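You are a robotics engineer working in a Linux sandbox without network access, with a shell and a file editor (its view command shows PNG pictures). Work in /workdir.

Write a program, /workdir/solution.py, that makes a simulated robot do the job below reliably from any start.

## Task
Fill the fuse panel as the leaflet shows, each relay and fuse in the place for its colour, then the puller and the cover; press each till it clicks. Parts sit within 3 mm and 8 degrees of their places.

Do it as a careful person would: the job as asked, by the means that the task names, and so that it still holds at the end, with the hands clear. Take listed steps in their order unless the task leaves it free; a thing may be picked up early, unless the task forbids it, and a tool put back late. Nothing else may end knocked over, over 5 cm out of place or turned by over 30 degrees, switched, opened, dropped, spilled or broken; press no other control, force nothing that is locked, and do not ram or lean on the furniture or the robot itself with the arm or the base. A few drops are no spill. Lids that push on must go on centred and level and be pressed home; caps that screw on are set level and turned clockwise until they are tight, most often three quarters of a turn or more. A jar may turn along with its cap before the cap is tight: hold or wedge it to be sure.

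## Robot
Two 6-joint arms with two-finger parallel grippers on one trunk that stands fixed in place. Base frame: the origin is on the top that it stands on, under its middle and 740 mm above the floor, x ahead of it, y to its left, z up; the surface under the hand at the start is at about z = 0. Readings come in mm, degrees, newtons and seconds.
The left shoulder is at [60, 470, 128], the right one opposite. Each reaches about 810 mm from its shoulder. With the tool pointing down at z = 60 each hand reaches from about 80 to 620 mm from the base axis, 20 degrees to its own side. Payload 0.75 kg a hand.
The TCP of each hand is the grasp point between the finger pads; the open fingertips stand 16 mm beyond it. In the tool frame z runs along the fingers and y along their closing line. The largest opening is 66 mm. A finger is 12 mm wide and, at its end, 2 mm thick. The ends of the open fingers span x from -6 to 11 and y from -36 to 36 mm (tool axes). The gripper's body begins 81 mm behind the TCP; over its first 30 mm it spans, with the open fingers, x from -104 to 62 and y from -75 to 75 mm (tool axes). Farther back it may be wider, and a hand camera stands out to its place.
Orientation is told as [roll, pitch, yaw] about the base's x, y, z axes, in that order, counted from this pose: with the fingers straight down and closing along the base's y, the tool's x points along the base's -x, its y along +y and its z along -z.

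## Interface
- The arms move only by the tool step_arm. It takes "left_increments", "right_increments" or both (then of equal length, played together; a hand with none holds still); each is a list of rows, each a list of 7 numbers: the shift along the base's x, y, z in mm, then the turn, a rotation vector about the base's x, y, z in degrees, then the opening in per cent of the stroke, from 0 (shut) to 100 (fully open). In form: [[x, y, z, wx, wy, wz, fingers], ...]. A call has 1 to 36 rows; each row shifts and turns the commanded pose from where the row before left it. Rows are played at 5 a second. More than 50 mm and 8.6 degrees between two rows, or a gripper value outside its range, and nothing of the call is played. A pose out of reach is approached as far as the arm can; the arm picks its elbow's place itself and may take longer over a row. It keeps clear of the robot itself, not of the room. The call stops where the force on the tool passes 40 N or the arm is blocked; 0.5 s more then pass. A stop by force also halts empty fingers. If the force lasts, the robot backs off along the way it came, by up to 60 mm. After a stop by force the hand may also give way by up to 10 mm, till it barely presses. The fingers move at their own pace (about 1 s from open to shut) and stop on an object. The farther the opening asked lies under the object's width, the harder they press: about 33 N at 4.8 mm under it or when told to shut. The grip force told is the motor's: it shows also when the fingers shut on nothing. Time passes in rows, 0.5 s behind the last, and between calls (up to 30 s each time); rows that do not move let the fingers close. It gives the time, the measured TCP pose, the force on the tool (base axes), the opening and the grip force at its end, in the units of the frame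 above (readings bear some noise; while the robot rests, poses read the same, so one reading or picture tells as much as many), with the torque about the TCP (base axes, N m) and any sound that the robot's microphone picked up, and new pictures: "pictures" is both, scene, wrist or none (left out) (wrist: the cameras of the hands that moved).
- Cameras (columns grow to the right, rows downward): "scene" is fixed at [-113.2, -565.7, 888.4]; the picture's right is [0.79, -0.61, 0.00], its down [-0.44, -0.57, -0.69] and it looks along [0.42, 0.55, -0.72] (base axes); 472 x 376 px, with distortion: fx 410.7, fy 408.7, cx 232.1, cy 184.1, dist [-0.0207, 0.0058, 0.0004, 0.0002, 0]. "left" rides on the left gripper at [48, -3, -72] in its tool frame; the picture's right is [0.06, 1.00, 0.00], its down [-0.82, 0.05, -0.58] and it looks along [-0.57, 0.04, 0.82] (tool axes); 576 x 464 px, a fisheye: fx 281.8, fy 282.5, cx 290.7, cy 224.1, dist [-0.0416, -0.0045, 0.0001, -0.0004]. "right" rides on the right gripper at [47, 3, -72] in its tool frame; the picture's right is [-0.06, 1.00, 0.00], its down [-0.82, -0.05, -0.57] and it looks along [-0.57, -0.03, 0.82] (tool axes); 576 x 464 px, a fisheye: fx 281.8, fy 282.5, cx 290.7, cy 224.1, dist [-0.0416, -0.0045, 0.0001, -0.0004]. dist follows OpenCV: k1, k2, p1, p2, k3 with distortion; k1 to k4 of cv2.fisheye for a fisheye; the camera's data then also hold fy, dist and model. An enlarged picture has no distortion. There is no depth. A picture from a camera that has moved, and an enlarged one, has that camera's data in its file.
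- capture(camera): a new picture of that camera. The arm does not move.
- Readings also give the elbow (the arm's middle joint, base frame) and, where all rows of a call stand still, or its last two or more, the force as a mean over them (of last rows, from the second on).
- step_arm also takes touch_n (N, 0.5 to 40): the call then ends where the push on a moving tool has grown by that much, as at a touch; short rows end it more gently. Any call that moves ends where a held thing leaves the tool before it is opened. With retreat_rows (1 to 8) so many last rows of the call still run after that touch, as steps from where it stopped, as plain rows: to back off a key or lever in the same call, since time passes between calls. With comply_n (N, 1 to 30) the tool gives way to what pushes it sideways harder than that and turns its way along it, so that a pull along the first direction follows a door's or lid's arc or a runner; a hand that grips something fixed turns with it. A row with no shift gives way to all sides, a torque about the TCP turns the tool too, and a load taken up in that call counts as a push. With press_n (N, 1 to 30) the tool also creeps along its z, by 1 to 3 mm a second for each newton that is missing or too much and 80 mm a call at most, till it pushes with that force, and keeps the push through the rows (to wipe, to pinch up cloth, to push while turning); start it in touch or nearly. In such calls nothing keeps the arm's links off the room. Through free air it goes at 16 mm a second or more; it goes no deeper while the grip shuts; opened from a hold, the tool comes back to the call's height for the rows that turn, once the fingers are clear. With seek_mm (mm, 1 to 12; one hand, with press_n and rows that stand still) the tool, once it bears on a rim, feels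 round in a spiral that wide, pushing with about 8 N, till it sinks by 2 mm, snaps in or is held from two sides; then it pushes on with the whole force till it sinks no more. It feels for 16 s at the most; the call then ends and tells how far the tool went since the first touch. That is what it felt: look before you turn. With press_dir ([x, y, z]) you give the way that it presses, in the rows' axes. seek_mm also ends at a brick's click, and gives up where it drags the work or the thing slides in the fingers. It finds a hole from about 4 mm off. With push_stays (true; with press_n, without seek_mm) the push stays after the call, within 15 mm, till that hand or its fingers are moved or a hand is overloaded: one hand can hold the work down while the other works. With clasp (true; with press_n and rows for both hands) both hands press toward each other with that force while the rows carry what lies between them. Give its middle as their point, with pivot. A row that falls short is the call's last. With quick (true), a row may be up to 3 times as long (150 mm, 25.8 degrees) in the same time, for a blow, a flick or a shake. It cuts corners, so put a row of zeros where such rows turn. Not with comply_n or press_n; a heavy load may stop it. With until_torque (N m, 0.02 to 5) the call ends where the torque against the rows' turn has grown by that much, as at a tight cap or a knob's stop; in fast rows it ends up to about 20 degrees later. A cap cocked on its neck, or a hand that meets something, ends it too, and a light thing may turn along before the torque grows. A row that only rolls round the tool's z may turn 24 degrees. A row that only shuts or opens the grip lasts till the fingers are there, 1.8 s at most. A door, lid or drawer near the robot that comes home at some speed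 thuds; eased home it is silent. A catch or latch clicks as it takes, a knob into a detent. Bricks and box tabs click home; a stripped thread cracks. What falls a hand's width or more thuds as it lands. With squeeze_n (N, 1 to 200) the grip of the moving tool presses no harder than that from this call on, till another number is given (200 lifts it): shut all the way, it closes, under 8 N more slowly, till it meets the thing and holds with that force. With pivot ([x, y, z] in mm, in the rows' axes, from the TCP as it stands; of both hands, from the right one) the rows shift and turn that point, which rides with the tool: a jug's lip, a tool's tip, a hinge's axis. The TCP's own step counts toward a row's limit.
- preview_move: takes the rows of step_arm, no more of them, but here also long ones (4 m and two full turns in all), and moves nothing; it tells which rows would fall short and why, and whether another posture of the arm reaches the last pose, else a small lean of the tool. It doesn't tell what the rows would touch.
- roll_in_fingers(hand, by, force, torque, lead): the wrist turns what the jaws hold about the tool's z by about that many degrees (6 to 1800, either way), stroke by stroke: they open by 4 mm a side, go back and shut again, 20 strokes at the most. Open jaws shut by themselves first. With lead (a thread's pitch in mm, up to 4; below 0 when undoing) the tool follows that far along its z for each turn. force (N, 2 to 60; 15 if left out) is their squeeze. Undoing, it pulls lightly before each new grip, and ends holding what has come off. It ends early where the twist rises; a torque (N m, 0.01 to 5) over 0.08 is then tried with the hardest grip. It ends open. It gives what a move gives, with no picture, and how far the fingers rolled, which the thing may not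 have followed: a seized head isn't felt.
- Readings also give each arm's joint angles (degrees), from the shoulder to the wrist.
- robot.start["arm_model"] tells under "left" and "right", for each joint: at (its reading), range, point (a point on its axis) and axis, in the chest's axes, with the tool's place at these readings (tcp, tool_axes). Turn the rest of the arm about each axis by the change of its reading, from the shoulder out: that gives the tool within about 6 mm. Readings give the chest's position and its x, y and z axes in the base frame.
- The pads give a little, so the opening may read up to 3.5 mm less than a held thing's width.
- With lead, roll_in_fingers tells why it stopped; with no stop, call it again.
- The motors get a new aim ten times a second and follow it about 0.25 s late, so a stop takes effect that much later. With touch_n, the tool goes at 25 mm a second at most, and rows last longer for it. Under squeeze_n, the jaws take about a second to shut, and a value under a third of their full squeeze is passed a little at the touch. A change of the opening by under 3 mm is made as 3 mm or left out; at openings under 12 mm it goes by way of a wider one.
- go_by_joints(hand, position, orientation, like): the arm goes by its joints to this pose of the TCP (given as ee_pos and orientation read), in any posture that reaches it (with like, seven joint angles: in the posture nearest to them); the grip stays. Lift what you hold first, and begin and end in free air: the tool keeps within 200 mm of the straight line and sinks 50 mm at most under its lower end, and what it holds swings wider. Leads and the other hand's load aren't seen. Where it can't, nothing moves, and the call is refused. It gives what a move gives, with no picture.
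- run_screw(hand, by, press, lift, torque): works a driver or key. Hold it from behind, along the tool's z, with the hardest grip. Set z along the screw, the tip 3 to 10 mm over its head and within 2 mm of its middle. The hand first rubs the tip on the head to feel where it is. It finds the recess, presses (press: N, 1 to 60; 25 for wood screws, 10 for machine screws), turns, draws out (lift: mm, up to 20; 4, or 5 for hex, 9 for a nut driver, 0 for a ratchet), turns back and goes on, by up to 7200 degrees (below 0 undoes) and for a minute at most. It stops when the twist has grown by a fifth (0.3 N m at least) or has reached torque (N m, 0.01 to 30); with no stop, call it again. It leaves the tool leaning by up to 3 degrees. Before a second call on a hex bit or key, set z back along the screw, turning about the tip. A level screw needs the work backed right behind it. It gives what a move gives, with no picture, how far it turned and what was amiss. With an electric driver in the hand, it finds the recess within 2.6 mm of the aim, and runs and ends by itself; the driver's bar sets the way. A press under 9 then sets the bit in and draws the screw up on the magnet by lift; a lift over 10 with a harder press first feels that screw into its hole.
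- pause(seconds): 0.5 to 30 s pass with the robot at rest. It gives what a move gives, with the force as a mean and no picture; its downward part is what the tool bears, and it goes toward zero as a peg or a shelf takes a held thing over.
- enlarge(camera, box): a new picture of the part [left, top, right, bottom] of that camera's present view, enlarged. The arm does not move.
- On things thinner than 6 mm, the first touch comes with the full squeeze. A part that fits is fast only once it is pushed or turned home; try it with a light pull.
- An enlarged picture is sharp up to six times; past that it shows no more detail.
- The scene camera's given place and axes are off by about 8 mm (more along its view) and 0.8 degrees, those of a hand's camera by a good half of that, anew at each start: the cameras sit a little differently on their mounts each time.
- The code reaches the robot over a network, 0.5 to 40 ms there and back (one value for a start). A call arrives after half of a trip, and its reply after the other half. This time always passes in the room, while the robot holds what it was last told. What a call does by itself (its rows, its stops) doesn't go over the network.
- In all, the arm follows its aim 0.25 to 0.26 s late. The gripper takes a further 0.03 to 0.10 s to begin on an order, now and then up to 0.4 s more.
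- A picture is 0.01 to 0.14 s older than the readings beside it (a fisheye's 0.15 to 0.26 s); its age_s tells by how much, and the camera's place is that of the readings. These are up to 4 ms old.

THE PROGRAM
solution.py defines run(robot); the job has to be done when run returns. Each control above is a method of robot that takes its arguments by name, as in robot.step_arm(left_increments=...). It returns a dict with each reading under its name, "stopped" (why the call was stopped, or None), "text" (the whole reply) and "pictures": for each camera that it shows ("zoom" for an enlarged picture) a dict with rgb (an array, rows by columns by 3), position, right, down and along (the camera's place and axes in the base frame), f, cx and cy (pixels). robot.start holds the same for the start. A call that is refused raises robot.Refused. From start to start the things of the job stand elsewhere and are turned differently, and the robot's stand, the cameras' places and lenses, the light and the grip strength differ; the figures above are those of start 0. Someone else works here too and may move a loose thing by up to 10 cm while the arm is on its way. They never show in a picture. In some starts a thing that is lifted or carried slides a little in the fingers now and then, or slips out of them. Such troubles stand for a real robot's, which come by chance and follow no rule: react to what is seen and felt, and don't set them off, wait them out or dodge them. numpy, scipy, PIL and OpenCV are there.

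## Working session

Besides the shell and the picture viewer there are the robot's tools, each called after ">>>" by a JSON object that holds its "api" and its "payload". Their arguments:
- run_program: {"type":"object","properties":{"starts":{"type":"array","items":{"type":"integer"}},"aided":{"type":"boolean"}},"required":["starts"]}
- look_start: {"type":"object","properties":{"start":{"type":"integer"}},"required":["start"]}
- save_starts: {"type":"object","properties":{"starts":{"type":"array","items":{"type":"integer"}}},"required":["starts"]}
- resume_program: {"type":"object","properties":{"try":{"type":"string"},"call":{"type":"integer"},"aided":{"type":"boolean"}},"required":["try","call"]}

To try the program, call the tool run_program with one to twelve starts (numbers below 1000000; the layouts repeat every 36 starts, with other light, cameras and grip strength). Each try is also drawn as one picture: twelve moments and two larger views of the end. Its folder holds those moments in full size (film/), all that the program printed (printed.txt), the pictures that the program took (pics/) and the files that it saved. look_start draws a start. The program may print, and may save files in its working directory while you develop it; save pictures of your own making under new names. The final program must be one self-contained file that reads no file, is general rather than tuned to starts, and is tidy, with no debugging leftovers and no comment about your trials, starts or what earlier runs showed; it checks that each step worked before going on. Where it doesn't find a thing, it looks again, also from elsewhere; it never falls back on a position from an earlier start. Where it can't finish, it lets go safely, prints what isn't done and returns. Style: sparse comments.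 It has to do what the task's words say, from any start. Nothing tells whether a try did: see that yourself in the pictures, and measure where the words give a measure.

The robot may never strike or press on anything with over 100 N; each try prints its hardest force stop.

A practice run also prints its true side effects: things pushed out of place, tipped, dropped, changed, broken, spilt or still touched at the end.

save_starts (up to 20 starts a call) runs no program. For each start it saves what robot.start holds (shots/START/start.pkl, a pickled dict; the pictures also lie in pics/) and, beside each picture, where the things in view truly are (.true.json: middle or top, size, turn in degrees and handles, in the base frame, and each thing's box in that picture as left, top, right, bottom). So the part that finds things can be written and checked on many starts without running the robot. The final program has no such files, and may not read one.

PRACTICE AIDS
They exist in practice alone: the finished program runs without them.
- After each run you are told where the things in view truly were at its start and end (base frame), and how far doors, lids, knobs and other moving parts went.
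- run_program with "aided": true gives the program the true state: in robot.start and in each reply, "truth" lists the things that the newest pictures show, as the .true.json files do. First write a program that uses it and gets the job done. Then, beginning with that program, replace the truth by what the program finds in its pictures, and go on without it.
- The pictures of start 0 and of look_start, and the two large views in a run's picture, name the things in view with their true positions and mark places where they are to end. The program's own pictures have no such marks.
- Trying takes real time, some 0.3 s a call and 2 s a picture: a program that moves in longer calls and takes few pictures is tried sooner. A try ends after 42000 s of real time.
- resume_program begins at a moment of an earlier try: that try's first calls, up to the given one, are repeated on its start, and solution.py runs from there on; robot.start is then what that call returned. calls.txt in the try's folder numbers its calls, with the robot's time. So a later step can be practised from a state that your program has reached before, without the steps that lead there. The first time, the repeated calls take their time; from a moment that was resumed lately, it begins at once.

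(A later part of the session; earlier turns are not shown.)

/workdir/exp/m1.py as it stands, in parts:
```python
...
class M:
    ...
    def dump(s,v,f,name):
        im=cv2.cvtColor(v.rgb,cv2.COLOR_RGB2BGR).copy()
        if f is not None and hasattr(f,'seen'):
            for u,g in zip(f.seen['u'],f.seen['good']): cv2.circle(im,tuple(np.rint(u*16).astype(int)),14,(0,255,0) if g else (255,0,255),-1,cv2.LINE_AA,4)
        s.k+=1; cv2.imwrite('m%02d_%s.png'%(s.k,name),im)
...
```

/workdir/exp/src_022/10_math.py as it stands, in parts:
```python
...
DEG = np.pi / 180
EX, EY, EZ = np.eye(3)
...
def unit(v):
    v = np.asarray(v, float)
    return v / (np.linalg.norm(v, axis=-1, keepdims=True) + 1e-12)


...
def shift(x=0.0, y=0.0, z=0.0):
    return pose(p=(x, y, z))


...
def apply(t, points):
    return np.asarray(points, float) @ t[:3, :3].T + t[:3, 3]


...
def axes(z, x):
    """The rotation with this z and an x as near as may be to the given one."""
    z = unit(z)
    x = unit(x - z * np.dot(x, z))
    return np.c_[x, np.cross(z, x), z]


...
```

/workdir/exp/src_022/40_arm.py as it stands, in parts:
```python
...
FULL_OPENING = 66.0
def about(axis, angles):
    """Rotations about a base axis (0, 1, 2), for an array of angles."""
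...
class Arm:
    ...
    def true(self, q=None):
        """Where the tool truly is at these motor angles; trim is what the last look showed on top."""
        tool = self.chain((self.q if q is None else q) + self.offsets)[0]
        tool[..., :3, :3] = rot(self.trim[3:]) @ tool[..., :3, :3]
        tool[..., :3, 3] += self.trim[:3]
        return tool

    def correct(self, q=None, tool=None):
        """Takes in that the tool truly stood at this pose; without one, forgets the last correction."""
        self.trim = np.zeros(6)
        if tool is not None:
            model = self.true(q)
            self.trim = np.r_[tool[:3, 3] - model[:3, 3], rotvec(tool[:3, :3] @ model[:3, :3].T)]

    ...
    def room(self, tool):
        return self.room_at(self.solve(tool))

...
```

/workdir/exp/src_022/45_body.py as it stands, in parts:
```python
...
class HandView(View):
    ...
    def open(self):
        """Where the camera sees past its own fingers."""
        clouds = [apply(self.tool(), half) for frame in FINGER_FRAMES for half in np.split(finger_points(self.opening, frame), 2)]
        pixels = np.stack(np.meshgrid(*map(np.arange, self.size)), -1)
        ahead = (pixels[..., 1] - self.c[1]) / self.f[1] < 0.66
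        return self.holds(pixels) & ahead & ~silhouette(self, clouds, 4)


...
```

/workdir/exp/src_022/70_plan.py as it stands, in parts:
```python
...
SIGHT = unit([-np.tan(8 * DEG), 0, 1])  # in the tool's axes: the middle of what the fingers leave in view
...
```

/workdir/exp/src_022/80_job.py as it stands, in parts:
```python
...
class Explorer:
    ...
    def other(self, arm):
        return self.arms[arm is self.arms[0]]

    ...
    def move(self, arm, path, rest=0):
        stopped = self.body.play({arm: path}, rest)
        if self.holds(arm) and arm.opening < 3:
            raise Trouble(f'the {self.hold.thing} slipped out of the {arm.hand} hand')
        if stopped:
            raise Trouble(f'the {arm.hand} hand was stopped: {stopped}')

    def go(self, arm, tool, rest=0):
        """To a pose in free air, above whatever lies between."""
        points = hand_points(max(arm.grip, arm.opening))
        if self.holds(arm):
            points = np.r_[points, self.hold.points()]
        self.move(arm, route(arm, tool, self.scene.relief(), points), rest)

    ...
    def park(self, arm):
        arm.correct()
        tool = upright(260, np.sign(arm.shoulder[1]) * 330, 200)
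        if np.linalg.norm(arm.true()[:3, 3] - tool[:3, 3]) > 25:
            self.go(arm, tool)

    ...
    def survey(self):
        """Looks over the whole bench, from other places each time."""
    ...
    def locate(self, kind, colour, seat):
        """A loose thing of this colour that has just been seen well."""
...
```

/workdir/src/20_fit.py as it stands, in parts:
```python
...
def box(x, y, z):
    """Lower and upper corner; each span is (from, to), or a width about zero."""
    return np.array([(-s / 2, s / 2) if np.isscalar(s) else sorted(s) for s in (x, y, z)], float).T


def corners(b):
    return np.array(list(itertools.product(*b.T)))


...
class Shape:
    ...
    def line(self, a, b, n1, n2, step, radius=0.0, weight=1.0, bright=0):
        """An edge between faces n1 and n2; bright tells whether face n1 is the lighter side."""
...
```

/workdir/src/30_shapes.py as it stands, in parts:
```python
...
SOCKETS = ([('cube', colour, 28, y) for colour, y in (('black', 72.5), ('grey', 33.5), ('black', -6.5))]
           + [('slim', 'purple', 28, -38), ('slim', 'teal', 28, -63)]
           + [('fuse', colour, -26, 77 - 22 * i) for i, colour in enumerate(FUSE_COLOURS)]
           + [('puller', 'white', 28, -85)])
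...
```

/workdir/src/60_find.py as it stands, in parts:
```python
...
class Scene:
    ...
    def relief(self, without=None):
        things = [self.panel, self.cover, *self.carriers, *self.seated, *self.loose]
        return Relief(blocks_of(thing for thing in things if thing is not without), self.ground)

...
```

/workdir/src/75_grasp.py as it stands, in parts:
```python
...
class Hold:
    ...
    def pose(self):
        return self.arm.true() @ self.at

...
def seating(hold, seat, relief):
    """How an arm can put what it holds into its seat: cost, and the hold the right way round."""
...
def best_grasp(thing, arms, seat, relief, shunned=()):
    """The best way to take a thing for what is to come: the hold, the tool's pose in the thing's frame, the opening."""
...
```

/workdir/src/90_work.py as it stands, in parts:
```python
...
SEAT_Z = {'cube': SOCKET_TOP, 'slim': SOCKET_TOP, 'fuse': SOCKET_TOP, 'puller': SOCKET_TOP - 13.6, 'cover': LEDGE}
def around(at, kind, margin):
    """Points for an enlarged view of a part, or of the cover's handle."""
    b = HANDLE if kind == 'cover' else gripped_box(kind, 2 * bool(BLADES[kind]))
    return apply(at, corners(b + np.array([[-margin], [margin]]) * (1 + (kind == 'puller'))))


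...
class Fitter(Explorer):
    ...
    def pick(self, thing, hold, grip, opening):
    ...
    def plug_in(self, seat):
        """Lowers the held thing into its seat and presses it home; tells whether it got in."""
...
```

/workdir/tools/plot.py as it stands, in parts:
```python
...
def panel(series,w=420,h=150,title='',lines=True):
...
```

```bash
cd /workdir; cat tools/last.py tools/trace.py tools/rec.py tools/build.sh; cat exp/p6.py; cat tools/calib.py; cat tools/replay.py
```

```text
# ---- dev: only the puller and the cover
def _run(robot):
    fitter = Fitter(robot); fitter.survey()
    fitter.scene.colours = lambda: {'white'}
    for item in [SOCKETS[-1], ('cover', 'clear', 0, 0)]: fitter.install(*item)
    for arm in fitter.arms: fitter.park(arm)
_T['limit'] = 5


# ---- development tracing
np.set_printoptions(precision=1, suppress=True, linewidth=200)
_T = dict(robot=None, k=0, f=None, fits=[])
def tw(t): return twist(t) * [1, 1, 1, 1 / DEG, 1 / DEG, 1 / DEG]
def log(*a):
    print('[%d]' % _T['robot'].n, *a, file=_T['f'], flush=True)
def _snap(view, fits, name):
    im = cv2.cvtColor(view.rgb, cv2.COLOR_RGB2BGR).copy()
    for f in fits:
        if hasattr(f, 'seen'):
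            for u, g in zip(f.seen['u'], f.seen['good']): cv2.circle(im, tuple(np.rint(u * 16).astype(int)), 12, (0, 255, 0) if g else (255, 0, 255), -1, cv2.LINE_AA, 4)
    cv2.putText(im, '%d %s' % (_T['robot'].n, name), (4, 18), 0, .6, (0, 255, 255), 1, cv2.LINE_AA)
    cv2.imwrite('t%04d_%s.jpg' % (_T['robot'].n, name.split()[0]), im)
_fit_init = Fit.__init__
def _fit(self, shape, guess, cov, views, *a, **k):
    _fit_init(self, shape, guess, cov, views, *a, **k)
    import sys
    who = sys._getframe(1).f_code.co_name
    if who in ('fit_cover', 'pick', 'look_in_hand', 'hand_over', 'sight', 'examine', 'pullers', 'check_seat') and len(views) == 1 and _T['f'] and sys._getframe(2).f_code.co_name != 'find_cover':
        log('    fit', who, views[0].arm.hand, '%.2f n%d' % (self.share, self.count), tw(inv(guess) @ self.at)); _snap(views[0], [self], '%s %.2f' % (who, self.share))
        _pickle.dump(dict(n=_T['robot'].n, who=who, kind=next((k for k, v in SHAPES.items() if v is shape), 'panel'), guess=guess, cov=cov, at=self.at, share=self.share, cam=views[0].at, screens=a[0] if a else ()), _T['g']); _T['g'].flush()
Fit.__init__ = _fit
def _wrap(cls, name, before=None, after=None):
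    f = getattr(cls, name)
    def g(self, *a, **k):
        if before: before(self, *a, **k)
        try: r = f(self, *a, **k)
        except Trouble as e:
            if name in ('bring', 'locate'): log('TROUBLE', e)
            raise
        if after: after(self, r, *a, **k)
        return r
    setattr(cls, name, g)
_rec = Fitter.recover
def _recover(self):
    _T['k'] += 1
    if _T['k'] > _T.get('limit', 14): raise SystemError('too many troubles')
    _rec(self)
Fitter.recover = _recover
def _things(L): return ' '.join('%s%s%s%.2f' % (t.colour, '' if t.sure else '?', t.middle().round().astype(int).tolist(), t.merit) for t in L)
def _save(self, *a, **k):
    lens = [a.lens for a in self.arms]
    _pickle.dump(dict(scene=self.scene, arms=self.arms, sights=self.sights, surveys=self.surveys, reply={k: v for k, v in self.body.reply.items() if k != 'pictures'}, n=_T['robot'].n), open('state%02d.pkl' % len(self.scene.seated), 'wb'))
Scene.__getstate__ = lambda s: dict(s.__dict__, ground=s.ground.astype(np.uint16), outside=s.outside.z.astype(np.uint8))
def _sets(s, d): s.__dict__.update(d); s.ground = s.ground.astype(np.float32); s.outside = Relief([], s.outside.astype(np.float32))
Scene.__setstate__ = _sets
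_wrap(Fitter, 'install', lambda s, *a: log('INSTALL', len(s.scene.seated), a, 't=%.0f real=%.0f wait=%.0f' % (s.body.reply['clock'], _time.time() - _T['robot'].t0, _T['robot'].spent)))
_wrap(Fitter, 'bring'); _wrap(Fitter, 'locate')
_wrap(Explorer, 'survey', None, lambda s, r: log('survey', len(s.sights), tw(s.scene.panel.at), [a.offsets / DEG for a in s.arms], 'carriers', [c.at[:2, 3] for c in s.scene.carriers], 'cover', s.scene.cover and tw(s.scene.cover.at), _things(s.scene.loose)))
_wrap(Explorer, 'examine', lambda s, t: log('  examine', _things([t])))
def _upd(s, r, close, wide):
    L = [t for t in s.loose if t.fresh or not t.sure and t.merit == 0.3]; log('    seen', _things(L))
    _snap(close, [Fit(t.shape, t.at, spread(.01, .01), [close], searches=0) for t in L], 'close')
_wrap(Scene, 'update', None, _upd)
_wrap(Fitter, 'pick', lambda s, t, h, g, o: log('  pick', _things([t]), h.arm.hand, 'axis', h.axis(), 'open+%.0f' % (o - h.width()), 'tilt %.0f skew %.0f' % (lean((t.at @ g)[:3, 2], -EZ), np.linalg.norm(tw(h.at @ g)[3:]))))
_wrap(Fitter, 'hand_over', lambda s, p, t: log('  hand over at', p[:3, 3]))
_wrap(Fitter, 'set_down', lambda s, t: log('  set down', t[:3, 3]))
def _plug(s, seat): _T['seat'] = seat; _T['hold'] = s.hold; log('  plug in', s.hold.arm.hand, 'axis', s.hold.axis(), 'depth %.1f' % (HEIGHT[s.hold.kind] - apply(inv(s.hold.at), TIP)[2]), 'yaw %.0f' % lean((seat @ inv(s.hold.at))[:3, 0], -EX))
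_wrap(Fitter, 'plug_in', _plug, lambda s, r, *a: log('  plugged', r))
_wrap(Fitter, 'press_home', lambda s, *a: log('  press home'))
_wrap(Fitter, 'recover', lambda s: log('  recover'))
_wrap(Body, 'push', None, lambda s, r, arm, q, F: log('    push', F, tw(inv(_T['seat']) @ _T['hold'].pose()), arm.force, s.heard, r or ''))
_wrap(Body, 'line_up', None, lambda s, r, *a, **k: log('    line_up', r[:3]))
_wrap(Body, 'grip', None, lambda s, r, arm, o, **k: log('    grip', arm.hand, '%.1f' % o, arm.opening, s.reply[arm.hand + '_grip_force'], arm.force) if o == 0 else None)
_wrap(Body, 'send', None, lambda s, r, *a, **k: r and log('    STOPPED', r))
_st = stripe_turn
def stripe_turn(*a):
    r = _st(*a); log('    stripe', r[0], '%.2f' % r[1]); return r
_run = run
def run(robot):
    _T['robot'] = robot = Recorder(robot); _T['f'] = open('trace.txt', 'w'); _T['g'] = open('fits.pks', 'wb')
    try: _run(robot)
    finally: log('END real=%.0f' % (_time.time() - robot.t0))


# ---- development recorder
import pickle as _pickle, time as _time
class Recorder:
    def __init__(s, robot):
        s._r, s.start, s.Refused, s.log, s.t0 = robot, robot.start, robot.Refused, [], _time.time()
        s.f = open('log.pks', 'wb'); _pickle.dump(dict(name='start', reply=s.start), s.f); s.n = 0; s.tag = None; s.spent = 0
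    def __getattr__(s, name):
        if name.startswith('_'): raise AttributeError(name)
        def call(**kw):
            t = _time.time(); r = getattr(s._r, name)(**kw); s.n += 1; s.spent += _time.time() - t
            _pickle.dump(dict(name=name, kw=kw, reply=r, tag=s.tag, n=s.n), s.f); s.f.flush(); s.tag = None
            return r
        return call
#!/bin/bash
# build.sh [extra files]: src -> solution.py (+ dev extras)
cd /workdir && cat src/[0-9]*.py "$@" > solution.py && python3 -c "import ast;ast.parse(open('/workdir/solution.py').read())" && wc -l solution.py
exec(open('/workdir/tools/replay.py').read())
import os
C=[('022_start1',715,[0.2,-2.4,-5,-.5,-.1,.3]),('022_start4',671,[.5,-2.4,-4,-.3,.4,-.5]),('022_start11',715,[-.3,3.3,-4.4,1,1.1,-.8]),('022_start13',750,[0,.1,.1,0,-.1,.3]),('021_start0',59,[-.2,-1,-2,-.6,-.5,.3])]
if not os.path.exists('/workdir/exp/pf2.pkl'):
    L=[]
    for r,n,o in C:
        F=fits(r,lambda e:e['kind']=='puller' and e['who'] in('look_in_hand','pick') and n-12<e['n']<=n)
        L.append(F)
    pickle.dump(L,open('/workdir/exp/pf2.pkl','wb'))
L=pickle.load(open('/workdir/exp/pf2.pkl','rb'))
ims=[]
for F,(r,n,o) in zip(L,C):
    e=F[-1]; first=[f for f in F if f['who']=='look_in_hand'][0]
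    d=np.array(o[:3]); 
    # the seat's axes in the hold's own frame are the puller's own (either way round): take the sign that lies along the sight
    sight=unit(inv(e['at'])[:3,:3]@(e['at'][:3,3]-e['cam'][:3,3])); d[1]=abs(d[1])*np.sign(sight[1])
    true=e['at']@shift(*-d); e['true']=true
    print(r,'sight',sight,'guess from pick',first['guess'][:3,3],'fit',e['at'][:3,3],'true',true[:3,3],'tilt guess %.1f fit %.1f'%tuple(np.arctan2(-t[0,2],-t[2,2])/DEG for t in (first['guess'],e['at'])))
    f=Fit(SHAPES['puller'],true,spread(.3,3),[e['view']],e['screens'],floor=.03,searches=1); print('   ',round(f.share,2),round(e['share'],2),tw(inv(true)@f.at),f.swell)
    im=overlay(e['view'],f,scale=2); u=(f.seen['u'].mean(0)*2).astype(int); ims.append(im[max(u[1]-260,0):u[1]+240,u[0]-150:u[0]+150])
pickle.dump(L,open('/workdir/exp/pf2.pkl','wb'))
sheet(ims,'/workdir/v/a.jpg',5)
def calshape(make,P,groups,free,rounds=(8,6,5,4,3,3,2,2,2),floor=.04,prior=None,quiet=False):
    """groups: dict(at=shape pose, views, cov, [guess], [arg], [screens]); make(P,arg,counts)->(shape,counts); key 'tie' shares one pose"""
    P=dict(P); P0=dict(P); ties=sorted({g.get('tie',i) for i,g in enumerate(groups)},key=str); m=len(free); N=m+6*len(ties)
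    for g in groups: g.setdefault('guess',g['at'].copy())
    for reach in rounds:
        data=[]; cache={}
        for i,g in enumerate(groups):
            a=g.get('arg')
            if a not in cache:
                s,cnt=make(P,a,None); cache[a]=(s,np.stack([(make({**P,k:P[k]+.01},a,cnt)[0].points[:,:3]-s.points[:,:3])/.01 for k in free],-1) if m else np.zeros((len(s.points),3,0)))
            s,D=cache[a]; o=m+6*ties.index(g.get('tie',i))
            for v in g['views']:
                e=edge_profiles(s,g['at'],v,g.get('screens',()),int(np.ceil(reach))+2)
                if e is None: continue
                J=np.zeros((len(e['u']),N)); J[:,:m]=np.einsum('ni,nik->nk',e['jac'][:,:3],D[e['index']]); J[:,o:o+6]=e['jac']
                data.append((J,*ridges(e['strength'],floor),e['weight']))
        where=data[0][1]; J=np.concatenate([d[0] for d in data]); worth=np.concatenate([d[2] for d in data]); weight=np.concatenate([d[3] for d in data]); where=np.concatenate([d[1] for d in data])
        info=np.zeros((N,N)); off=np.zeros(N); info[range(m),range(m)]=[1/(prior or {}).get(k,3)**2 for k in free]; off[:m]=[P[k]-P0[k] for k in free]
        for i,g in enumerate(groups):
            o=m+6*ties.index(g.get('tie',i)); info[o:o+6,o:o+6]=np.linalg.inv(g['cov']); off[o:o+6]=twist(inv(g['guess'])@g['at'])
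        d=np.zeros(N); rows=np.arange(len(J))
        for width in np.array([1,.7,.5,.4])*reach:
            gap=where-(J@d)[:,None]; pick=np.argmax(worth*np.exp(-(gap/(1.5*width))**2/2),1); miss,found=gap[rows,pick],worth[rows,pick]
            w=weight*found/(1+(miss/width)**2)**2; H=J.T*w@J+info; d=d+np.linalg.solve(H,J.T@(w*miss)-info@(off+d))
        for k,x in zip(free,d): P[k]+=x
        for i,g in enumerate(groups):
            o=m+6*ties.index(g.get('tie',i)); g['at']=g['at']@from_twist(d[o:o+6])
    sd=np.sqrt(np.diag(np.linalg.inv(H)))[:m]
    if not quiet: print('inl',((np.abs(miss)<1)&(found>0)).mean(),'med',np.median(np.abs(miss[found>0])),' '.join('%s=%.3f(%.2f)'%(k,P[k],s) for k,s in zip(free,sd)))
    return P
def counted(s,n):
    cnt=[]; _l=s.line
    def line(a,b,n1,n2,step,radius=0.,weight=1.,bright=0):
        k=len(cnt); L=np.linalg.norm(np.asarray(b,float)-a); cnt.append(max(1,round(L/step)) if n is None else n[k]); _l(a,b,n1,n2,L/cnt[-1],radius,weight,bright)
    s.line=line; return cnt
def told_tool(r,h): return pose(Rotation.from_euler('xyz',r[h+'_orientation'],degrees=True).as_matrix()@np.diag([-1.,1,-1]),r[h+'_ee_pos'])
exec(open('/workdir/tools/dev.py').read())
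def scan(run, wanted):
    """call number -> (reply with the last readings, picture record); streams the log"""
    f=open(glob.glob(f'/workdir/runs/{run}*/log.pks')[0],'rb'); out={}; start=last=pickle.load(f)['reply']
    while len(out)<len(wanted):
        try: e=pickle.load(f)
        except Exception: break
        if 'left_ee_pos' in e['reply']: last=e['reply']
        if e['n'] in wanted: out[e['n']]=(last,e)
    return start,out
def arms_of(start,offsets=None):
    arms={h:Arm(start,h) for h in HANDS}
    for k,(h,arm) in enumerate(arms.items()):
        view=HandView(start['pictures'][h],arm); view.at=arm.mount
        fit=Fit(finger_shape(FULL_OPENING),np.eye(4),sway(arm.mount,np.eye(4),[3,3,5],[.3,.3,.5]),[view],floor=0.03)
        arm.mount=inv(fit.at)@arm.mount
        if offsets is not None: arm.offsets=np.array(offsets[k])*DEG
    return arms
def views(run,wanted,offsets=None):
    start,got=scan(run,set(wanted)); arms=arms_of(start,offsets); out={}
    for n in wanted:
        last,e=got[n]; arm=arms[e['kw']['camera']]; arm.read(last); out[n]=HandView(list(e['reply']['pictures'].values())[0],arm)
    return out
def fits(run,keep):
    f=open(f'/workdir/runs/{run}/fits.pks','rb'); L=[]
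    while True:
        try: L.append(pickle.load(f))
        except Exception: break
    L=[e for e in L if keep(e)]
    V=views(run,sorted({e['n'] for e in L}))
    import copy
    for e in L: e['view']=copy.copy(V[e['n']]); e['view'].at=e['cam']; e['run']=run
    return L
def tw(t): return twist(t)*[1,1,1,1/DEG,1/DEG,1/DEG]
```

```bash
cd /workdir; cat src/55_map.py src/60_find.py
```

```text
# ---------------------------------------------------------------- what stands in the way

CORNER, EXTENT, CELL = np.array([-80, -740]), np.array([840, 1520]), 4
LEAFLET_SLOPE = np.tan(60 * DEG)


def wireframe(vertices, step):
    """Points along the edges of a convex solid."""
    pairs = {pair for face in ConvexHull(vertices).simplices for pair in itertools.combinations(sorted(face), 2)}
    return np.concatenate([np.linspace(vertices[i], vertices[j], int(np.linalg.norm(vertices[i] - vertices[j]) / step) + 2)
                           for i, j in sorted(pairs)])


def thinned(points, step):
    return points[np.unique(np.rint(points / step), axis=0, return_index=True)[1]]


CUBE_FRAME = wireframe(corners(box((0, 1), (0, 1), (0, 1))), 0.1)
FINGER_FRAMES = [wireframe(FINGER, 2), wireframe(KNUCKLE, 6)]
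FINGER_POINTS = np.concatenate([thinned(FINGER_FRAMES[0][FINGER_FRAMES[0][:, 2] > -8], 1.5),
                                thinned(np.concatenate(FINGER_FRAMES), 6)])
PALM_POINTS = thinned(np.concatenate([wireframe(corners(b + [[-4], [4]]), 12) for b in PALM]), 9)
PALM_POINTS = PALM_POINTS[PALM_POINTS[:, 2] > -160]


def finger_points(opening, points=FINGER_POINTS):
    return np.concatenate([(points + [0, opening / 2, 0]) * [1, side, 1] for side in (1, -1)])


def hand_points(opening):
    return np.concatenate([finger_points(opening), PALM_POINTS])


def carried(tools, points):
    """The points as each of the poses holds them."""
    tools = np.asarray(tools, np.float32)
    return np.asarray(points, np.float32) @ tools[..., :3, :3].swapaxes(-1, -2) + tools[..., None, :3, 3]


def block_points(at, b):
    return apply(at, b[0] + CUBE_FRAME * (b[1] - b[0]))


def block_solids(blocks):
    return [box_planes(b) @ inv(at) for at, b in blocks]


def silhouette(view, clouds, grow=0):
    """The pixels that convex clouds of points cover."""
    mask = np.zeros(view.rgb.shape[:2], np.uint8)
    for points in clouds:
        points = points[apply(inv(view.at), points)[:, 2] > 4]
        if len(points) > 2:
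            hull = cv2.convexHull(np.clip(view.project(points) * 4, -30000, 30000).astype(np.int32))
            cv2.fillConvexPoly(mask, hull, 1, shift=2)
    return cv2.dilate(mask, np.ones((2 * grow + 1,) * 2, np.uint8)) > 0


def shade(view, blocks, grow=0.0):
    """The pixels that boxes cover, each grown by so many mm."""
    return silhouette(view, [block_points(at, b + [[-grow], [grow]]) for at, b in blocks])


def grid(z):
    x, y = np.meshgrid(*(c + np.arange(CELL / 2, e, CELL) for c, e in zip(CORNER, EXTENT)), indexing='ij')
    return np.stack([x, y, np.full_like(x, z)], -1)


def seen_on(view, image, points):
    """The image's values at the points, zero outside it."""
    pixels = view.project(points)
    col, row = np.moveaxis(np.clip(np.rint(pixels), 0, view.size - 1).astype(int), -1, 0)
    return image[row, col] * view.holds(pixels)


def square(cells):
    return np.ones((cells, cells), np.uint8)


class Clutter:
    """Heights of unknown things: a column ends where views show the bench or a known thing behind it."""

    LEVELS = np.array([0, 12, 24, 36, 50, 65, 80, 100, 130])

    def __init__(self):
        self.clear, self.seen = np.zeros((2, len(self.LEVELS) - 1, *(EXTENT // CELL)), np.float32)

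    def carve(self, view, blocks, weight=1):
        clear = (likeness(view, 'wood') > 0.5) | shade(view, blocks, 3)
        for k, z in enumerate(self.LEVELS[:-1]):
            state = seen_on(view, view.open * (1 + clear), grid(z + 1))
            self.clear[k] += weight * (state == 2)
            self.seen[k] += weight * (state > 0)

    def beyond(self):
        """Wide areas that are not bench: the floor, the leaflets, the robot's feet."""
        strange = cv2.blur((self.clear[0] <= 0.45 * self.seen[0]).astype(np.float32), (5, 5)) > 0.4
        return cv2.morphologyEx(strange.astype(np.uint8), cv2.MORPH_OPEN, square(31)) > 0

    def heights(self, shoulders):
        """The heights of tall things and of the bench's surroundings, and the cells that these take up."""
        beyond, cells = self.beyond(), grid(0)
        x = cells[..., 0]
        leaflet = beyond & (x > 440) & (~beyond & (x > 440) & (x < 480)).any(0)
        z = self.LEVELS[np.cumprod(self.clear <= 0.26 * self.seen, 0).sum(0)].astype(np.float32)
        z = cv2.morphologyEx(z * (cv2.dilate(beyond.astype(np.uint8), square(5)) == 0), cv2.MORPH_OPEN, square(3))
        z *= cv2.dilate(cv2.erode((z >= 65).astype(np.uint8), square(5)), square(13))
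        outside = cv2.erode(beyond.astype(np.uint8), square(41)) > 0
        z = np.select([leaflet, outside, beyond], [np.cumsum(leaflet, 0) * CELL * LEAFLET_SLOPE, 600, 55], z)
        foot = np.min([np.linalg.norm((cells - p)[..., :2], axis=-1) for p in shoulders], 0)
        mast = np.linalg.norm(cells, axis=-1)
        z = np.select([foot < 75, foot < 102, foot < 125, mast < 50, (mast < 75) | (x < 20)], [200, 25, 0, 600, 0], z)
        taken = np.pad((z > 0)[1:-1, 1:-1], 1, constant_values=True) | (x < 10)
        z = cv2.dilate(z.astype(np.float32), square(3))
        return [np.kron(a, np.ones((CELL, CELL))).astype(np.float32) for a in (z, taken)]


class Relief:
    """Heights over the bench in cells of 1 mm, from boxes set on a ground."""

    def __init__(self, blocks, ground=None):
        self.z, self.widened = np.zeros(EXTENT, np.float32) if ground is None else ground.copy(), {}
        for at, b in blocks:
            ends = apply(at, corners(b))[:, :2] - CORNER
            (i0, j0), (i1, j1) = np.clip([ends.min(0), ends.max(0) + 1], 0, EXTENT).astype(int)
            x, y = np.arange(i0, i1)[:, None] + CORNER[0] + 0.5, np.arange(j0, j1) + CORNER[1] + 0.5
            low, high = -1e3, 1e3
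            for a, b_, c, d in box_planes(b) @ inv(at):
                z = -(a * x + b_ * y + d) / (c if abs(c) > 1e-6 else 1e-6)
                low, high = (low, np.minimum(high, z)) if c > -1e-6 else (np.maximum(low, z), high)
            self.z[i0:i1, j0:j1] = np.maximum(self.z[i0:i1, j0:j1], np.where(high > low, high, 0))

    def under(self, points, margin=0):
        """The greatest height within the margin of each point."""
        if margin not in self.widened:
            disc = cv2.getStructuringElement(cv2.MORPH_ELLIPSE, (2 * margin + 1,) * 2)
            self.widened[margin] = cv2.dilate(self.z, disc if margin < 8 else square(2 * margin + 1))
        i = np.clip((points[..., 0] - CORNER[0]).astype(np.int32), 0, EXTENT[0] - 1)
        j = np.clip((points[..., 1] - CORNER[1]).astype(np.int32), 0, EXTENT[1] - 1)
        return self.widened[margin][i, j]

    def gap(self, points, margin=0):
        """The least height of each cloud of points over what lies within the margin."""
        return (points[..., 2] - self.under(points, margin)).min(-1)


# ---------------------------------------------------------------- finding things

def plan_view(views, colour, z):
    """How far the views agree on a colour, for each cell of a level."""
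    points = grid(z)
    seen = sum(seen_on(view, view.open, points) for view in views)
    return (sum(seen_on(view, view.open * likeness(view, colour), points) for view in views) / (seen + 0.3)).astype(np.float32)


def rectangles(image, size, rim, allowed, count):
    """The best places of a rectangle that is filled in the image and has an empty rim: (score, pose)."""
    reach = int((np.hypot(*size) / 2 + rim) / CELL) + 1
    offsets = np.stack(np.meshgrid(*[np.arange(-reach, reach + 1) * CELL] * 2, indexing='ij'), -1)
    yaws, scores = np.arange(0, 180, 4), []
    for yaw in yaws:
        out = (np.abs(offsets @ about(2, yaw * DEG)[:2, :2]) - np.array(size) / 2).max(-1)
        inner, outer = ramp(out, 2, -2), ramp(out, 0, 4) * (out < rim)
        scores.append(cv2.filter2D(image, -1, (inner / inner.sum() - outer / outer.sum()).astype(np.float32)))
    best, found = np.max(scores, 0) * allowed, []
    for _ in range(count):
        cell = np.unravel_index(best.argmax(), best.shape)
        yaw = yaws[np.argmax([score[cell] for score in scores])]
        found.append((best[cell], pose(about(2, yaw * DEG), grid(0)[cell])))
        best[np.linalg.norm(grid(0) - grid(0)[cell], axis=-1) < max(size) * 0.7] = 0
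    return found


KINDS = {'black': 'cube', 'grey': 'cube', 'purple': 'slim', 'teal': 'slim',
         'orange': 'fuse', 'yellow': 'fuse', 'blue': 'fuse', 'green': 'fuse', 'red': 'fuse', 'white': 'puller'}
PULLER_SLOT = shift(55.5, -26.5, 4)  # in its carrier
LATTICE = np.array(list(itertools.product(np.linspace(-0.5, 0.5, 4), repeat=3)))
QUARTER_TURNS = Rotation.create_group('O').as_matrix().round()


def size_of(kind):
    return BODY[kind][1] - BODY[kind][0]


def enclosed(view, sums, size, r, p):
    """The evidence within the outlines of boxes (rotations r, middles p), from its sums along the rows."""
    signs = np.array(list(itertools.product((-1, 1), repeat=3)))
    ends = view.project(signs * size / 2 @ r.swapaxes(1, 2) + p[:, None])
    eye = np.einsum('nji,nj->ni', r, view.at[:3, 3] - p)
    total, steps = np.zeros(len(r)), (np.arange(8)[:, None] + 0.5) / 8
    for k, (a, sign) in itertools.product(range(3), enumerate(signs)):
        if sign[k] < 0:
            i, j, b = (k + 1) % 3, (k + 2) % 3, a + (4 >> k)
            facing = (eye[:, i] * sign[i] > size[i] / 2) * 1 - (eye[:, j] * sign[j] > size[j] / 2)
            way = ends[:, b] - ends[:, a]
            col, row = np.moveaxis(np.clip(ends[:, a, None] + steps * way[:, None] + 0.5, 0, view.size - 1).astype(int), -1, 0)
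            total -= sign[i] * sign[j] * facing * sums[row, col].mean(1) * way[:, 1]
    return total


def box_poses(view, evidence, patch, size, terrain, level):
    """Poses of a box resting on the terrain whose outline fills the patch, the best first: (score, pose)."""
    rng = np.random.default_rng(0)
    near = cv2.dilate(patch.astype(np.uint8), square(9)) > 0
    sums = np.cumsum(np.where(near, evidence, np.minimum(evidence, 0)), 1)
    centre, area = np.mean(np.nonzero(patch), 1)[::-1], patch.sum()

    def gap(r, p):
        return terrain.gap(LATTICE * size @ r.swapaxes(1, 2) + p[:, None])

    def score(r, p):
        height = gap(r, p)
        return (enclosed(view, sums, size, r, p) / area - 0.04 * np.maximum(-1.5 - height, 0)
                - 0.008 * np.maximum(height - 2, 0))

    if level:
        r = (about(2, np.arange(0, 180, 5) * DEG)[:, None] @ [np.eye(3), about(0, np.pi / 2), about(1, np.pi / 2)]).reshape(-1, 3, 3)
    else:
        r = Rotation.random(2500, 0).as_matrix()
    z = np.full(len(r), size.min() / 2)
    for _ in range(3):
        p = view.ground(np.tile(centre, (len(r), 1)), z[:, None])
        z = z - np.clip(gap(r, p), -8, 8)
    scores = score(r, p)
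    best = [k + 3 * n for k in range(3) for n in np.argsort(-scores[k::3])[:7 if level else 14]]
    r, p = r[best], p[best]
    for step in (1, 0.7, 0.5, 0.35, 0.25, 0.15, 0.1):
        d = rng.standard_normal((len(r), 40, 6)) * step * np.r_[2.5, 2.5, 2, np.array([not level, not level, 0.6]) * 8 * DEG]
        d[:, 0] = 0
        rs = Rotation.from_rotvec(d[..., 3:].reshape(-1, 3)).as_matrix() @ np.repeat(r, 40, 0)
        ps = (p[:, None] + d[..., :3]).reshape(-1, 3)
        scores = score(rs, ps)
        best = scores.reshape(-1, 40).argmax(1) + 40 * np.arange(len(r))
        r, p, scores = rs[best], ps[best], scores[best]
    found = []
    for k in np.argsort(-scores):
        if all(np.abs(np.abs(r[k].T @ at[:3, :3]) * size - np.diag(size)).max() > 5 for _, at in found):
            found.append((scores[k], pose(r[k], p[k])))
    return [(score, at) for score, at in found[:6] if score > found[0][0] - 0.3]


def turned_alike(kind, at, within=3.5):
    """The poses in which a part's body takes up the same room as in this one."""
    size, middle = size_of(kind), shift(*BODY[kind].mean(0))
    turns = [r for r in QUARTER_TURNS if np.abs(np.abs(r) @ size - size).max() < within]
    return [at @ middle @ pose(r) @ inv(middle) for r in turns if kind in KEYED or r[0, 0] > 0]


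def at_rest(view, at, kind, terrain, level):
    """The pose slid along the line of sight onto the terrain; a level one is trued up."""
    middle = shift(*BODY[kind].mean(0))
    at = at @ middle
    if level:
        up = at[:3, :3] @ at[2, :3].round()
        at[:3, :3] = rot(np.cross(unit(up), EZ)) @ at[:3, :3]
    points = apply(at, LATTICE * size_of(kind))
    gap = points[:, 2].min() - np.percentile(terrain.under(points), 70) if level else np.clip(terrain.gap(points), -3, 3)
    sight = at[:3, 3] - view.at[:3, 3]
    return shift(*-sight / sight[2] * gap) @ at @ inv(middle)


def fit_turned(kind, at, mm, degrees, view, screens):
    """Fits of a part in all the ways round that its body allows, the best first."""
    fits = [Fit(SHAPES[kind], guess, sway(shift(*guess[:3, 3]), guess, mm, degrees), [view], screens, floor=0.03, searches=0)
            for guess in turned_alike(kind, at)]
    return sorted(fits, key=lambda fit: -fit.support)


def fit_part(view, evidence, patch, kind, terrain, may_lean):
    """The part that a patch shows: its pose, and from 0 to 1 how well that fits."""
    size, middle, options = size_of(kind), shift(*BODY[kind].mean(0)), []
    screens, near = view.fingers(), cv2.dilate(patch.astype(np.uint8), square(9)) > 0
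    for level in (True, False)[:1 + may_lean]:
        for filled, at in box_poses(view, evidence, patch, size, terrain, level):
            cov = sway(shift(*at[:3, 3]), at @ inv(middle), *((2, [0.8, 0.8, 5]) if level else (1.5, 5)))
            fit = Fit(BARE[kind], at @ inv(middle), cov, [view], screens, floor=0.03, searches=1)
            inside = shade(view, [(fit.at, BODY[kind])])
            filled = (evidence * inside * (near | (evidence < 0))).sum() / patch.sum()
            options.append((filled + 1.5 * fit.score + 0.1 * level, filled, fit, level))
            _, filled, fit, best_level = max(options, key=lambda option: option[0])
            if filled > 0.9 and fit.share > 0.9:
                break
        if filled > 0.88 and fit.share > 0.88:
            break
    at, level = fit.at, best_level

    def worth(fit):
        sunk = -terrain.gap(apply(fit.at, [[0, 0, 2 - BLADE * bool(BLADES[kind])]]))
        return fit.support - 2 * max(sunk, 0) * (fit.at[2, 2] < 0.97 or fit.at[2, 3] < 10)

    fit = max(fit_turned(kind, at, 1, [1, 1, 2] if level else 3, view, screens), key=worth)
    return at_rest(view, fit.at, kind, terrain, level and np.abs(fit.at[2, :3]).max() > 0.993), min(filled + 0.15, fit.share)


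def halves(patch):
    pixels = np.argwhere(patch) - np.argwhere(patch).mean(0)
    first = np.zeros_like(patch)
    first[patch] = pixels @ np.linalg.svd(pixels, full_matrices=False)[2][0] > 0
    return [first, patch & ~first]


def apart(a, b):
    return np.linalg.norm((a.middle() - b.middle())[:2])


def overlap(a, b):
    return apart(a, b) < (18 if 'cube' in (a.kind, b.kind) else 8)


def blocks_of(things):
    return [block for thing in things if thing for block in thing.blocks()]


def flat(at):
    return pose(axes(EZ, at[:3, 0]), at[:3, 3] * [1, 1, 0])


def fit_cover(at, view):
    return Fit(SHAPES['cover'], at, spread([5, 5, 2], [0.7, 0.7, 4]), [view], view.fingers(), floor=0.025)


def find_cover(views, allowed):
    """Tries the cover's shape wherever the views agree on a dark bar at its handle's height."""
    best, least = None, 0.68
    for _, at in rectangles(plan_view(views, 'black', 70) ** 3, (16, 70), 10, allowed, 12):
        showing = [view for view in views if seen_on(view, view.open, apply(at, corners(HANDLE))).all()]
        fits = [fit_cover(at, view) for view in sorted(showing, key=lambda view: np.linalg.norm((view.at - at)[:3, 3]))[:2]]
        if fits and np.mean([fit.share for fit in fits]) > least:
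            best, least = max(fits, key=lambda fit: fit.share), np.mean([fit.share for fit in fits])
    return best and Thing('cover', 'clear', flat(best.at))


class Scene:
    """What is where on the bench."""

    def __init__(self):
        self.panel, self.cover, self.face = None, None, panel_shape()
        self.carriers, self.loose, self.seated = [], [], []
        self.ground, self.outside = np.zeros(EXTENT, np.float32), Relief([])

    def colours(self):
        """Those still to be found; a stray puller is only told from the rest once they are gone."""
        return {colour for _, colour, _, _ in SOCKETS[len(self.seated):-1]} or {'white'}

    def fixtures(self):
        return blocks_of([self.panel, self.cover, *self.carriers, *self.seated])

    def relief(self, without=None):
        things = [self.panel, self.cover, *self.carriers, *self.seated, *self.loose]
        return Relief(blocks_of(thing for thing in things if thing is not without), self.ground)

    def terrain(self):
        """What a loose part can lie on."""
        return Relief([(at, b + [[1.5, 1.5, 0], [-1.5, -1.5, 0]]) for at, b in self.fixtures()])

    def seat(self, thing):
        self.seated.append(thing)
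        self.face.join(thing.shape, apply(inv(self.panel.at), thing.at[:3, 3]), 0.3 if thing.colour == 'black' else 0.7)

    def forget(self, thing):
        if thing is self.cover:
            self.cover = None
        else:
            self.loose.remove(thing)

    def remember(self, thing):
        if thing.kind == 'cover':
            self.cover = thing
        else:
            self.loose.append(thing)

    def map(self, views, shoulders):
        """Finds all but the panel anew in wide views."""
        cells = grid(0)
        allowed = (Relief(self.panel.blocks()).under(cells, 20) == 0) & (cells[..., 0] > 120) & (cells[..., 0] < 580)
        self.carriers = [Thing('carrier', 'grey', Fit(SHAPES['carrier'], at, spread([3, 3, 0.3], [0.1, 0.1, 2]), views).at)
                         for score, at in rectangles(plan_view(views, 'grey', 16), (168, 100), 12, allowed, 2) if score > 0.55]
        self.cover = find_cover(views, allowed)
        clutter = Clutter()
        for view in views:
            clutter.carve(view, self.fixtures())
        self.ground, taken = clutter.heights(shoulders)
        self.outside = Relief([], taken)
        slots = [carrier.at @ turn(EZ, angle) @ PULLER_SLOT for carrier in self.carriers for angle in (0, 180)]
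        self.loose = self.hints(views) + self.pullers(views, slots) * (len(self.seated) < len(SOCKETS))

    def evidences(self, view):
        """For each colour and pixel: 1 where a loose part shows, below 0 where none can be, 0 where that is unknown."""
        dark, carriers = (shade(view, blocks_of(things), 1.5) for things in ([self.panel, self.cover, *self.seated], self.carriers))
        labels = shade(view, [(self.panel.at, box((-62, -44), 180, (DECK - 1, DECK + 1)))], 1)
        against = 0.15 + 0.85 * likeness(view, 'wood') * ramp(view.tones[2], 0.3, 0.5) + 0.3 * (dark | carriers)
        for colour in self.colours():
            like = likeness(view, colour)
            seated = shade(view, blocks_of(thing for thing in self.seated if thing.colour == colour or colour == 'white'), 2)
            doubt = {'black': dark, 'grey': dark | carriers, 'white': carriers | labels}.get(colour, labels & (like > 0.3))
            doubt = doubt | seated | ~view.open
            yield colour, np.where(doubt, 0, like - (1 - like) * against).astype(np.float32)

    def spots(self, view, evidence, kind, terrain):
        """Patches on the bench that are about as large as such a part: mask, place, area in parts."""
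        width, thick, height = size_of(kind)
        per_mm = view.f[0] / (view.at[2, 3] - thick)
        mask = cv2.morphologyEx((evidence > 0.1).astype(np.uint8), cv2.MORPH_CLOSE, square(int(1.5 * per_mm) + 1))
        mask = cv2.morphologyEx(mask, cv2.MORPH_OPEN, square(int((10 if kind == 'cube' else 3) * per_mm) + 1))
        _, labels, stats, centres = cv2.connectedComponentsWithStats(mask)
        for k in np.flatnonzero(stats[:, 4] > 20)[1:]:
            ray = view.ground(np.tile(centres[k], (40, 1)), np.arange(78, -1, -2)[:, None] + 0.7 * thick)
            place = ray[np.argmax(ray[:, 2] - 0.7 * thick <= terrain.under(ray) + 0.01)]
            pixel = view.rays(centres[k] + [[0, 0], [1, 0], [0, 1]]) * np.linalg.norm(place - view.at[:3, 3])
            area = stats[k, 4] * np.linalg.norm(np.cross(*(pixel[1:] - pixel[0]))) / (width * height)
            if 0.3 + 0.2 * (kind == 'cube') < area < 3.4 and not self.outside.under(place, 10 * (kind == 'cube')):
                yield labels == k, place, area

    def hints(self, views):
        """Places where wide views agree on a patch of a part's colour."""
        terrain, found, spots = self.terrain(), [], {colour: [] for colour in KINDS}
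        for view in views:
            for colour, evidence in self.evidences(view):
                spots[colour] += [place for _, place, _ in self.spots(view, evidence, KINDS[colour], terrain)]
        for colour, kind in KINDS.items():
            places = np.reshape(spots[colour], (-1, 3))
            while len(places):
                near = np.linalg.norm((places[:, None] - places)[..., :2], axis=-1) < 13
                members = near[near.sum(1).argmax()]
                place = places[members].mean(0)
                places = places[np.linalg.norm((places - place)[:, :2], axis=1) > 20]
                thing = Thing(kind, colour, shift(*place - BODY[kind].mean(0)), False)
                thing.merit = members.sum() / (sum(seen_on(view, view.open, place) for view in views) + 0.5)
                thing.colour = 'brown' if colour == 'orange' and self.on_carrier(place) else colour
                found += [thing] * bool(thing.merit > 0.15 and members.sum() >= min(2, len(views)))
        return found

    def parts(self, view):
        """The loose parts that show whole in an enlarged view."""
        terrain, found, shut = self.terrain(), [], cv2.dilate((~view.open).astype(np.uint8), square(5)) > 0
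        spots = [(colour, evidence, *spot) for colour, evidence in self.evidences(view)
                 for spot in self.spots(view, evidence, KINDS[colour], terrain)]
        for colour, evidence, patch, place, area in spots:
            if (patch & shut).any():
                continue
            kind, several = KINDS[colour], area > (2.3 if KINDS[colour] == 'cube' else 1.7)
            crowded = several or sum(np.linalg.norm(other[3] - place) < 36 for other in spots) > 1
            for piece in halves(patch) if several else [patch]:
                at, merit = fit_part(view, evidence, piece, kind, terrain, crowded or terrain.under(place, 26) > 0)
                found.append(Thing(kind, colour, at, merit > 0.74))
                found[-1].merit, found[-1].colour = merit, self.true_colour(view, found[-1])
        found.sort(key=lambda thing: -thing.merit)
        return [thing for k, thing in enumerate(found) if not any(overlap(thing, other) for other in found[:k])]

    def true_colour(self, view, thing):
        """Tells black from grey, and orange from the brown of the spare fuse in its carrier."""
        value = np.median(np.r_[view.tones[2][shade(view, [(thing.at, BODY[thing.kind])], -1.5)], 0.5])
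        if thing.kind == 'cube':
            return 'grey' if value > 0.58 else 'black'
        return 'brown' if thing.colour == 'orange' and value < 0.85 and self.on_carrier(thing.middle()) else thing.colour

    def on_carrier(self, place):
        return any((np.abs(apply(inv(thing.at), place)[:2]) < thing.shape.boxes[0][1, :2]).all() for thing in self.carriers)

    def pullers(self, views, slots):
        """How well a puller standing at each of these poses fits the views."""
        found = []
        for at in slots:
            screens = block_solids([(at, box(60, 60, (-4, 11.5)))]) + views[0].fingers() * (len(views) == 1)
            fit = Fit(SHAPES['puller'], at, spread([3.5, 3.5, 1], [1, 1, 3]), views, screens, floor=0.03)
            found.append(Thing('puller', 'white', fit.at, len(views) == 1 and fit.share > 0.72 and fit.count > 28))
            found[-1].merit = fit.share
        return found

    def update(self, close, wide):
        """Takes in a close look: what it shows replaces what was thought to be there."""
        def in_view(thing):
            return seen_on(close, close.open, thing.middle() + corners(box(30, 30, 0))).all()

        slots = [thing.at for thing in self.loose if thing.kind == 'puller' and self.on_carrier(thing.middle()) and in_view(thing)]
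        found = self.parts(close) + [thing for thing in self.pullers([close], slots) if thing.merit > 0.5]
        wood = likeness(close, 'wood')
        for old in list(self.loose):
            heirs = [new for new in found if overlap(new, old) or (new.colour == old.colour and apart(new, old) < 22)]
            if heirs:
                new = min(heirs, key=lambda thing: apart(thing, old) - 10 * (thing.colour == old.colour))
                if old.sure and old.fresh and old.merit > new.merit + 0.05 and new.colour == old.colour:
                    found.remove(new)
                    continue
                new.sights, new.shunned = max(new.sights, old.sights, key=len), old.shunned
                self.loose.remove(old)
            elif in_view(old):
                old.sure, old.merit = False, old.merit / 2
                bare = seen_on(close, wood, old.middle() + LATTICE * [16, 16, 0]).mean() > 0.85
                if bare or old.merit < 0.1 or old.kind == 'puller':
                    self.loose.remove(old)
        for thing in found:
            thing.fresh = True
        self.loose += found
        wanted = [colour for _, colour, _, _ in SOCKETS[len(self.seated):]]
        for thing in self.hints([wide]):
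            known = sum(other.colour == thing.colour and other.merit > 0.3 for other in self.loose)
            if known < wanted.count(thing.colour) and not in_view(thing) and all(apart(thing, other) > 22 for other in self.loose):
                thing.merit = 0.3
                self.loose.append(thing)
```

```bash
cd /workdir; cat > exp/e30.py <<'EOF'

def _run(robot):
    F = Fitter(robot); F.survey(); body = F.body
    F.scene.colours = lambda: {'white'}
    kind, colour, x, y = SOCKETS[-1]
    seat = F.scene.panel.at @ shift(x, y, SEAT_Z[kind])
    thing = F.locate(kind, colour, seat)
    plan = best_grasp(thing, F.arms, seat, F.scene.relief(thing), thing.shunned)[1]
    F.pick(thing, *plan)
    hold = F.hold; A = hold.arm; B = F.other(A); s = np.sign(A.shoulder[1])
    out = []
    A.correct(); B.correct()
    zA = unit([0, -s * 0.8, -0.6]); zB = unit([0, s * 0.6, -0.8])
    for roll in (0, 45, 90, -90):
        tool = pose(axes(zA, -EX) @ about(2, roll * DEG), (200, s * 20, 150))
        if A.room(tool) < 2: continue
        F.go(A, tool, rest=1)
        target = apply(hold.pose(), [0, 0, 24])
        r = axes(zB, -EX)
        look = pose(r, target - r @ (B.mount[:3, 3] + 135 * SIGHT))
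        B.grip = FULL_OPENING
        if not out: F.go(B, look, rest=1)
        v = body.look(B, apply(hold.pose(), corners(box(26, 26, (-8, 56)))))
        w = body.look(A, around(hold.pose(), kind, 9))
        out.append(dict(side=v.rgb, n=robot.n, toolA=A.true(), hold=hold.at, open=A.opening))
        cv2.imwrite('side%d.png' % roll, v.rgb[..., ::-1]); cv2.imwrite('own%d.png' % roll, w.rgb[..., ::-1])
    _pickle.dump(out, open('side.pkl', 'wb'))
    F.move(B, B.line(B.true() @ shift(z=-60)))
    F.park(B)
    hold.at = seating(hold, seat, F.scene.relief())[1]
    F.plug_in(seat)
EOF
tools/build.sh tools/rec.py tools/trace.py exp/e30.py
```

```text
2233 solution.py
```

>>> {"api": "run_program", "payload": {"starts": [3,2]}}

```text
start 3: the program ran to its end; ended at 115 s after 79 calls; force stops 0; side effects: none; picture: runs/023_start3/film.png
truly, at the start (base frame, mm): cube relay middle [449.0, -41.0, 14.0], turned 119.0 degrees; cube relay middle [227.0, -291.0, 14.0], turned 13.0 degrees; cube relay middle [348.0, -171.0, 14.0], turned -49.0 degrees; slim relay middle [472.0, -140.0, 8.0], turned 40.0 degrees; slim relay middle [461.0, 24.0, 8.0], turned 155.0 degrees; maxi fuse middle [228.0, 148.0, 4.0], turned -93.0 degrees; maxi fuse middle [456.0, 138.0, 4.0], turned -61.0 degrees; maxi fuse middle [269.0, 350.0, 4.0], turned -145.0 degrees; maxi fuse middle [212.0, -33.0, 4.0], turned 155.0 degrees; maxi fuse middle [204.0, 24.0, 4.0], turned -159.0 degrees; maxi fuse middle [134.0, 64.0, 4.0], turned 36.0 degrees; maxi fuse middle [56.0, 118.0, 4.0], turned -169.0 degrees; maxi fuse middle [478.0, 236.0, 4.0], turned 91.0 degrees; fuse puller middle [243.0, -202.0, 25.0], turned -108.0 degrees; panel cover middle [310.0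, 465.0, 38.0], turned -3.0 degrees; spare fuse middle [325.0, 218.0, 21.0], turned -90.0 degrees
truly, at the end (base frame, mm): cube relay middle [449.0, -41.0, 14.0], turned 119.0 degrees; cube relay middle [227.0, -291.0, 14.0], turned 13.0 degrees; cube relay middle [348.0, -171.0, 14.0], turned -49.0 degrees; slim relay middle [472.0, -140.0, 8.0], turned 40.0 degrees; slim relay middle [461.0, 24.0, 8.0], turned 155.0 degrees; maxi fuse middle [228.0, 148.0, 4.0], turned -93.0 degrees; maxi fuse middle [456.0, 138.0, 4.0], turned -61.0 degrees; maxi fuse middle [269.0, 350.0, 4.0], turned -145.0 degrees; maxi fuse middle [212.0, -33.0, 4.0], turned 155.0 degrees; maxi fuse middle [204.0, 24.0, 4.0], turned -159.0 degrees; maxi fuse middle [134.0, 64.0, 4.0], turned 36.0 degrees; maxi fuse middle [56.0, 118.0, 4.0], turned -169.0 degrees; maxi fuse middle [478.0, 236.0, 4.0], turned 91.0 degrees; fuse puller middle [343.0, -50.0, 53.0], turned -90.0 degrees; panel cover middle [310.0, 465.0, 38.0], turned -3.0 degrees; relay carrier middle [199.0, -161.0, 8.0], turned -108.0 degrees

start 2: the program ran to its end; ended at 123 s after 75 calls; force stops 0; side effects: none; picture: runs/023_start2/film.png
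truly, at the start (base frame, mm): cube relay middle [455.0, 125.0, 14.0], turned 84.0 degrees; cube relay middle [117.0, -114.0, 14.0], turned -141.0 degrees; cube relay middle [139.0, -178.0, 14.0], turned -139.0 degrees; slim relay middle [153.0, -3.0, 8.0], turned -163.0 degrees; slim relay middle [470.0, -264.0, 8.0], turned 170.0 degrees; maxi fuse middle [383.0, 350.0, 4.0], turned -69.0 degrees; maxi fuse middle [429.0, -21.0, 4.0], turned -102.0 degrees; maxi fuse middle [456.0, 207.0, 4.0], turned 56.0 degrees; maxi fuse middle [430.0, 46.0, 4.0], turned -151.0 degrees; maxi fuse middle [180.0, 320.0, 4.0], turned 100.0 degrees; maxi fuse middle [331.0, 348.0, 4.0], turned 9.0 degrees; maxi fuse middle [153.0, 46.0, 4.0], turned -11.0 degrees; maxi fuse middle [485.0, 289.0, 4.0], turned 26.0 degrees; fuse puller middle [381.0, -206.0, 25.0], turned -90.0 degrees; panel cover middle [327.0, 481.0, 38.0], turned -179.0 degrees; relay carrier middle [325.0, -180.0, 8.0], turned -90.0 degrees
truly, at the end (base frame, mm): cube relay middle [455.0, 125.0, 14.0], turned 84.0 degrees; cube relay middle [117.0, -114.0, 14.0], turned -141.0 degrees; cube relay middle [139.0, -178.0, 14.0], turned -139.0 degrees; slim relay middle [153.0, -3.0, 8.0], turned -163.0 degrees; slim relay middle [470.0, -264.0, 8.0], turned 170.0 degrees; maxi fuse middle [383.0, 350.0, 4.0], turned -69.0 degrees; maxi fuse middle [429.0, -21.0, 4.0], turned -102.0 degrees; maxi fuse middle [456.0, 207.0, 4.0], turned 56.0 degrees; maxi fuse middle [430.0, 46.0, 4.0], turned -151.0 degrees; maxi fuse middle [180.0, 320.0, 4.0], turned 100.0 degrees; maxi fuse middle [331.0, 348.0, 4.0], turned 9.0 degrees; maxi fuse middle [153.0, 46.0, 4.0], turned -11.0 degrees; maxi fuse middle [485.0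, 289.0, 4.0], turned 26.0 degrees; fuse puller middle [343.0, -50.0, 53.0], turned -90.0 degrees; panel cover middle [327.0, 481.0, 38.0], turned -179.0 degrees; relay carrier middle [324.0, -181.0, 8.0], turned -91.0 degrees
```

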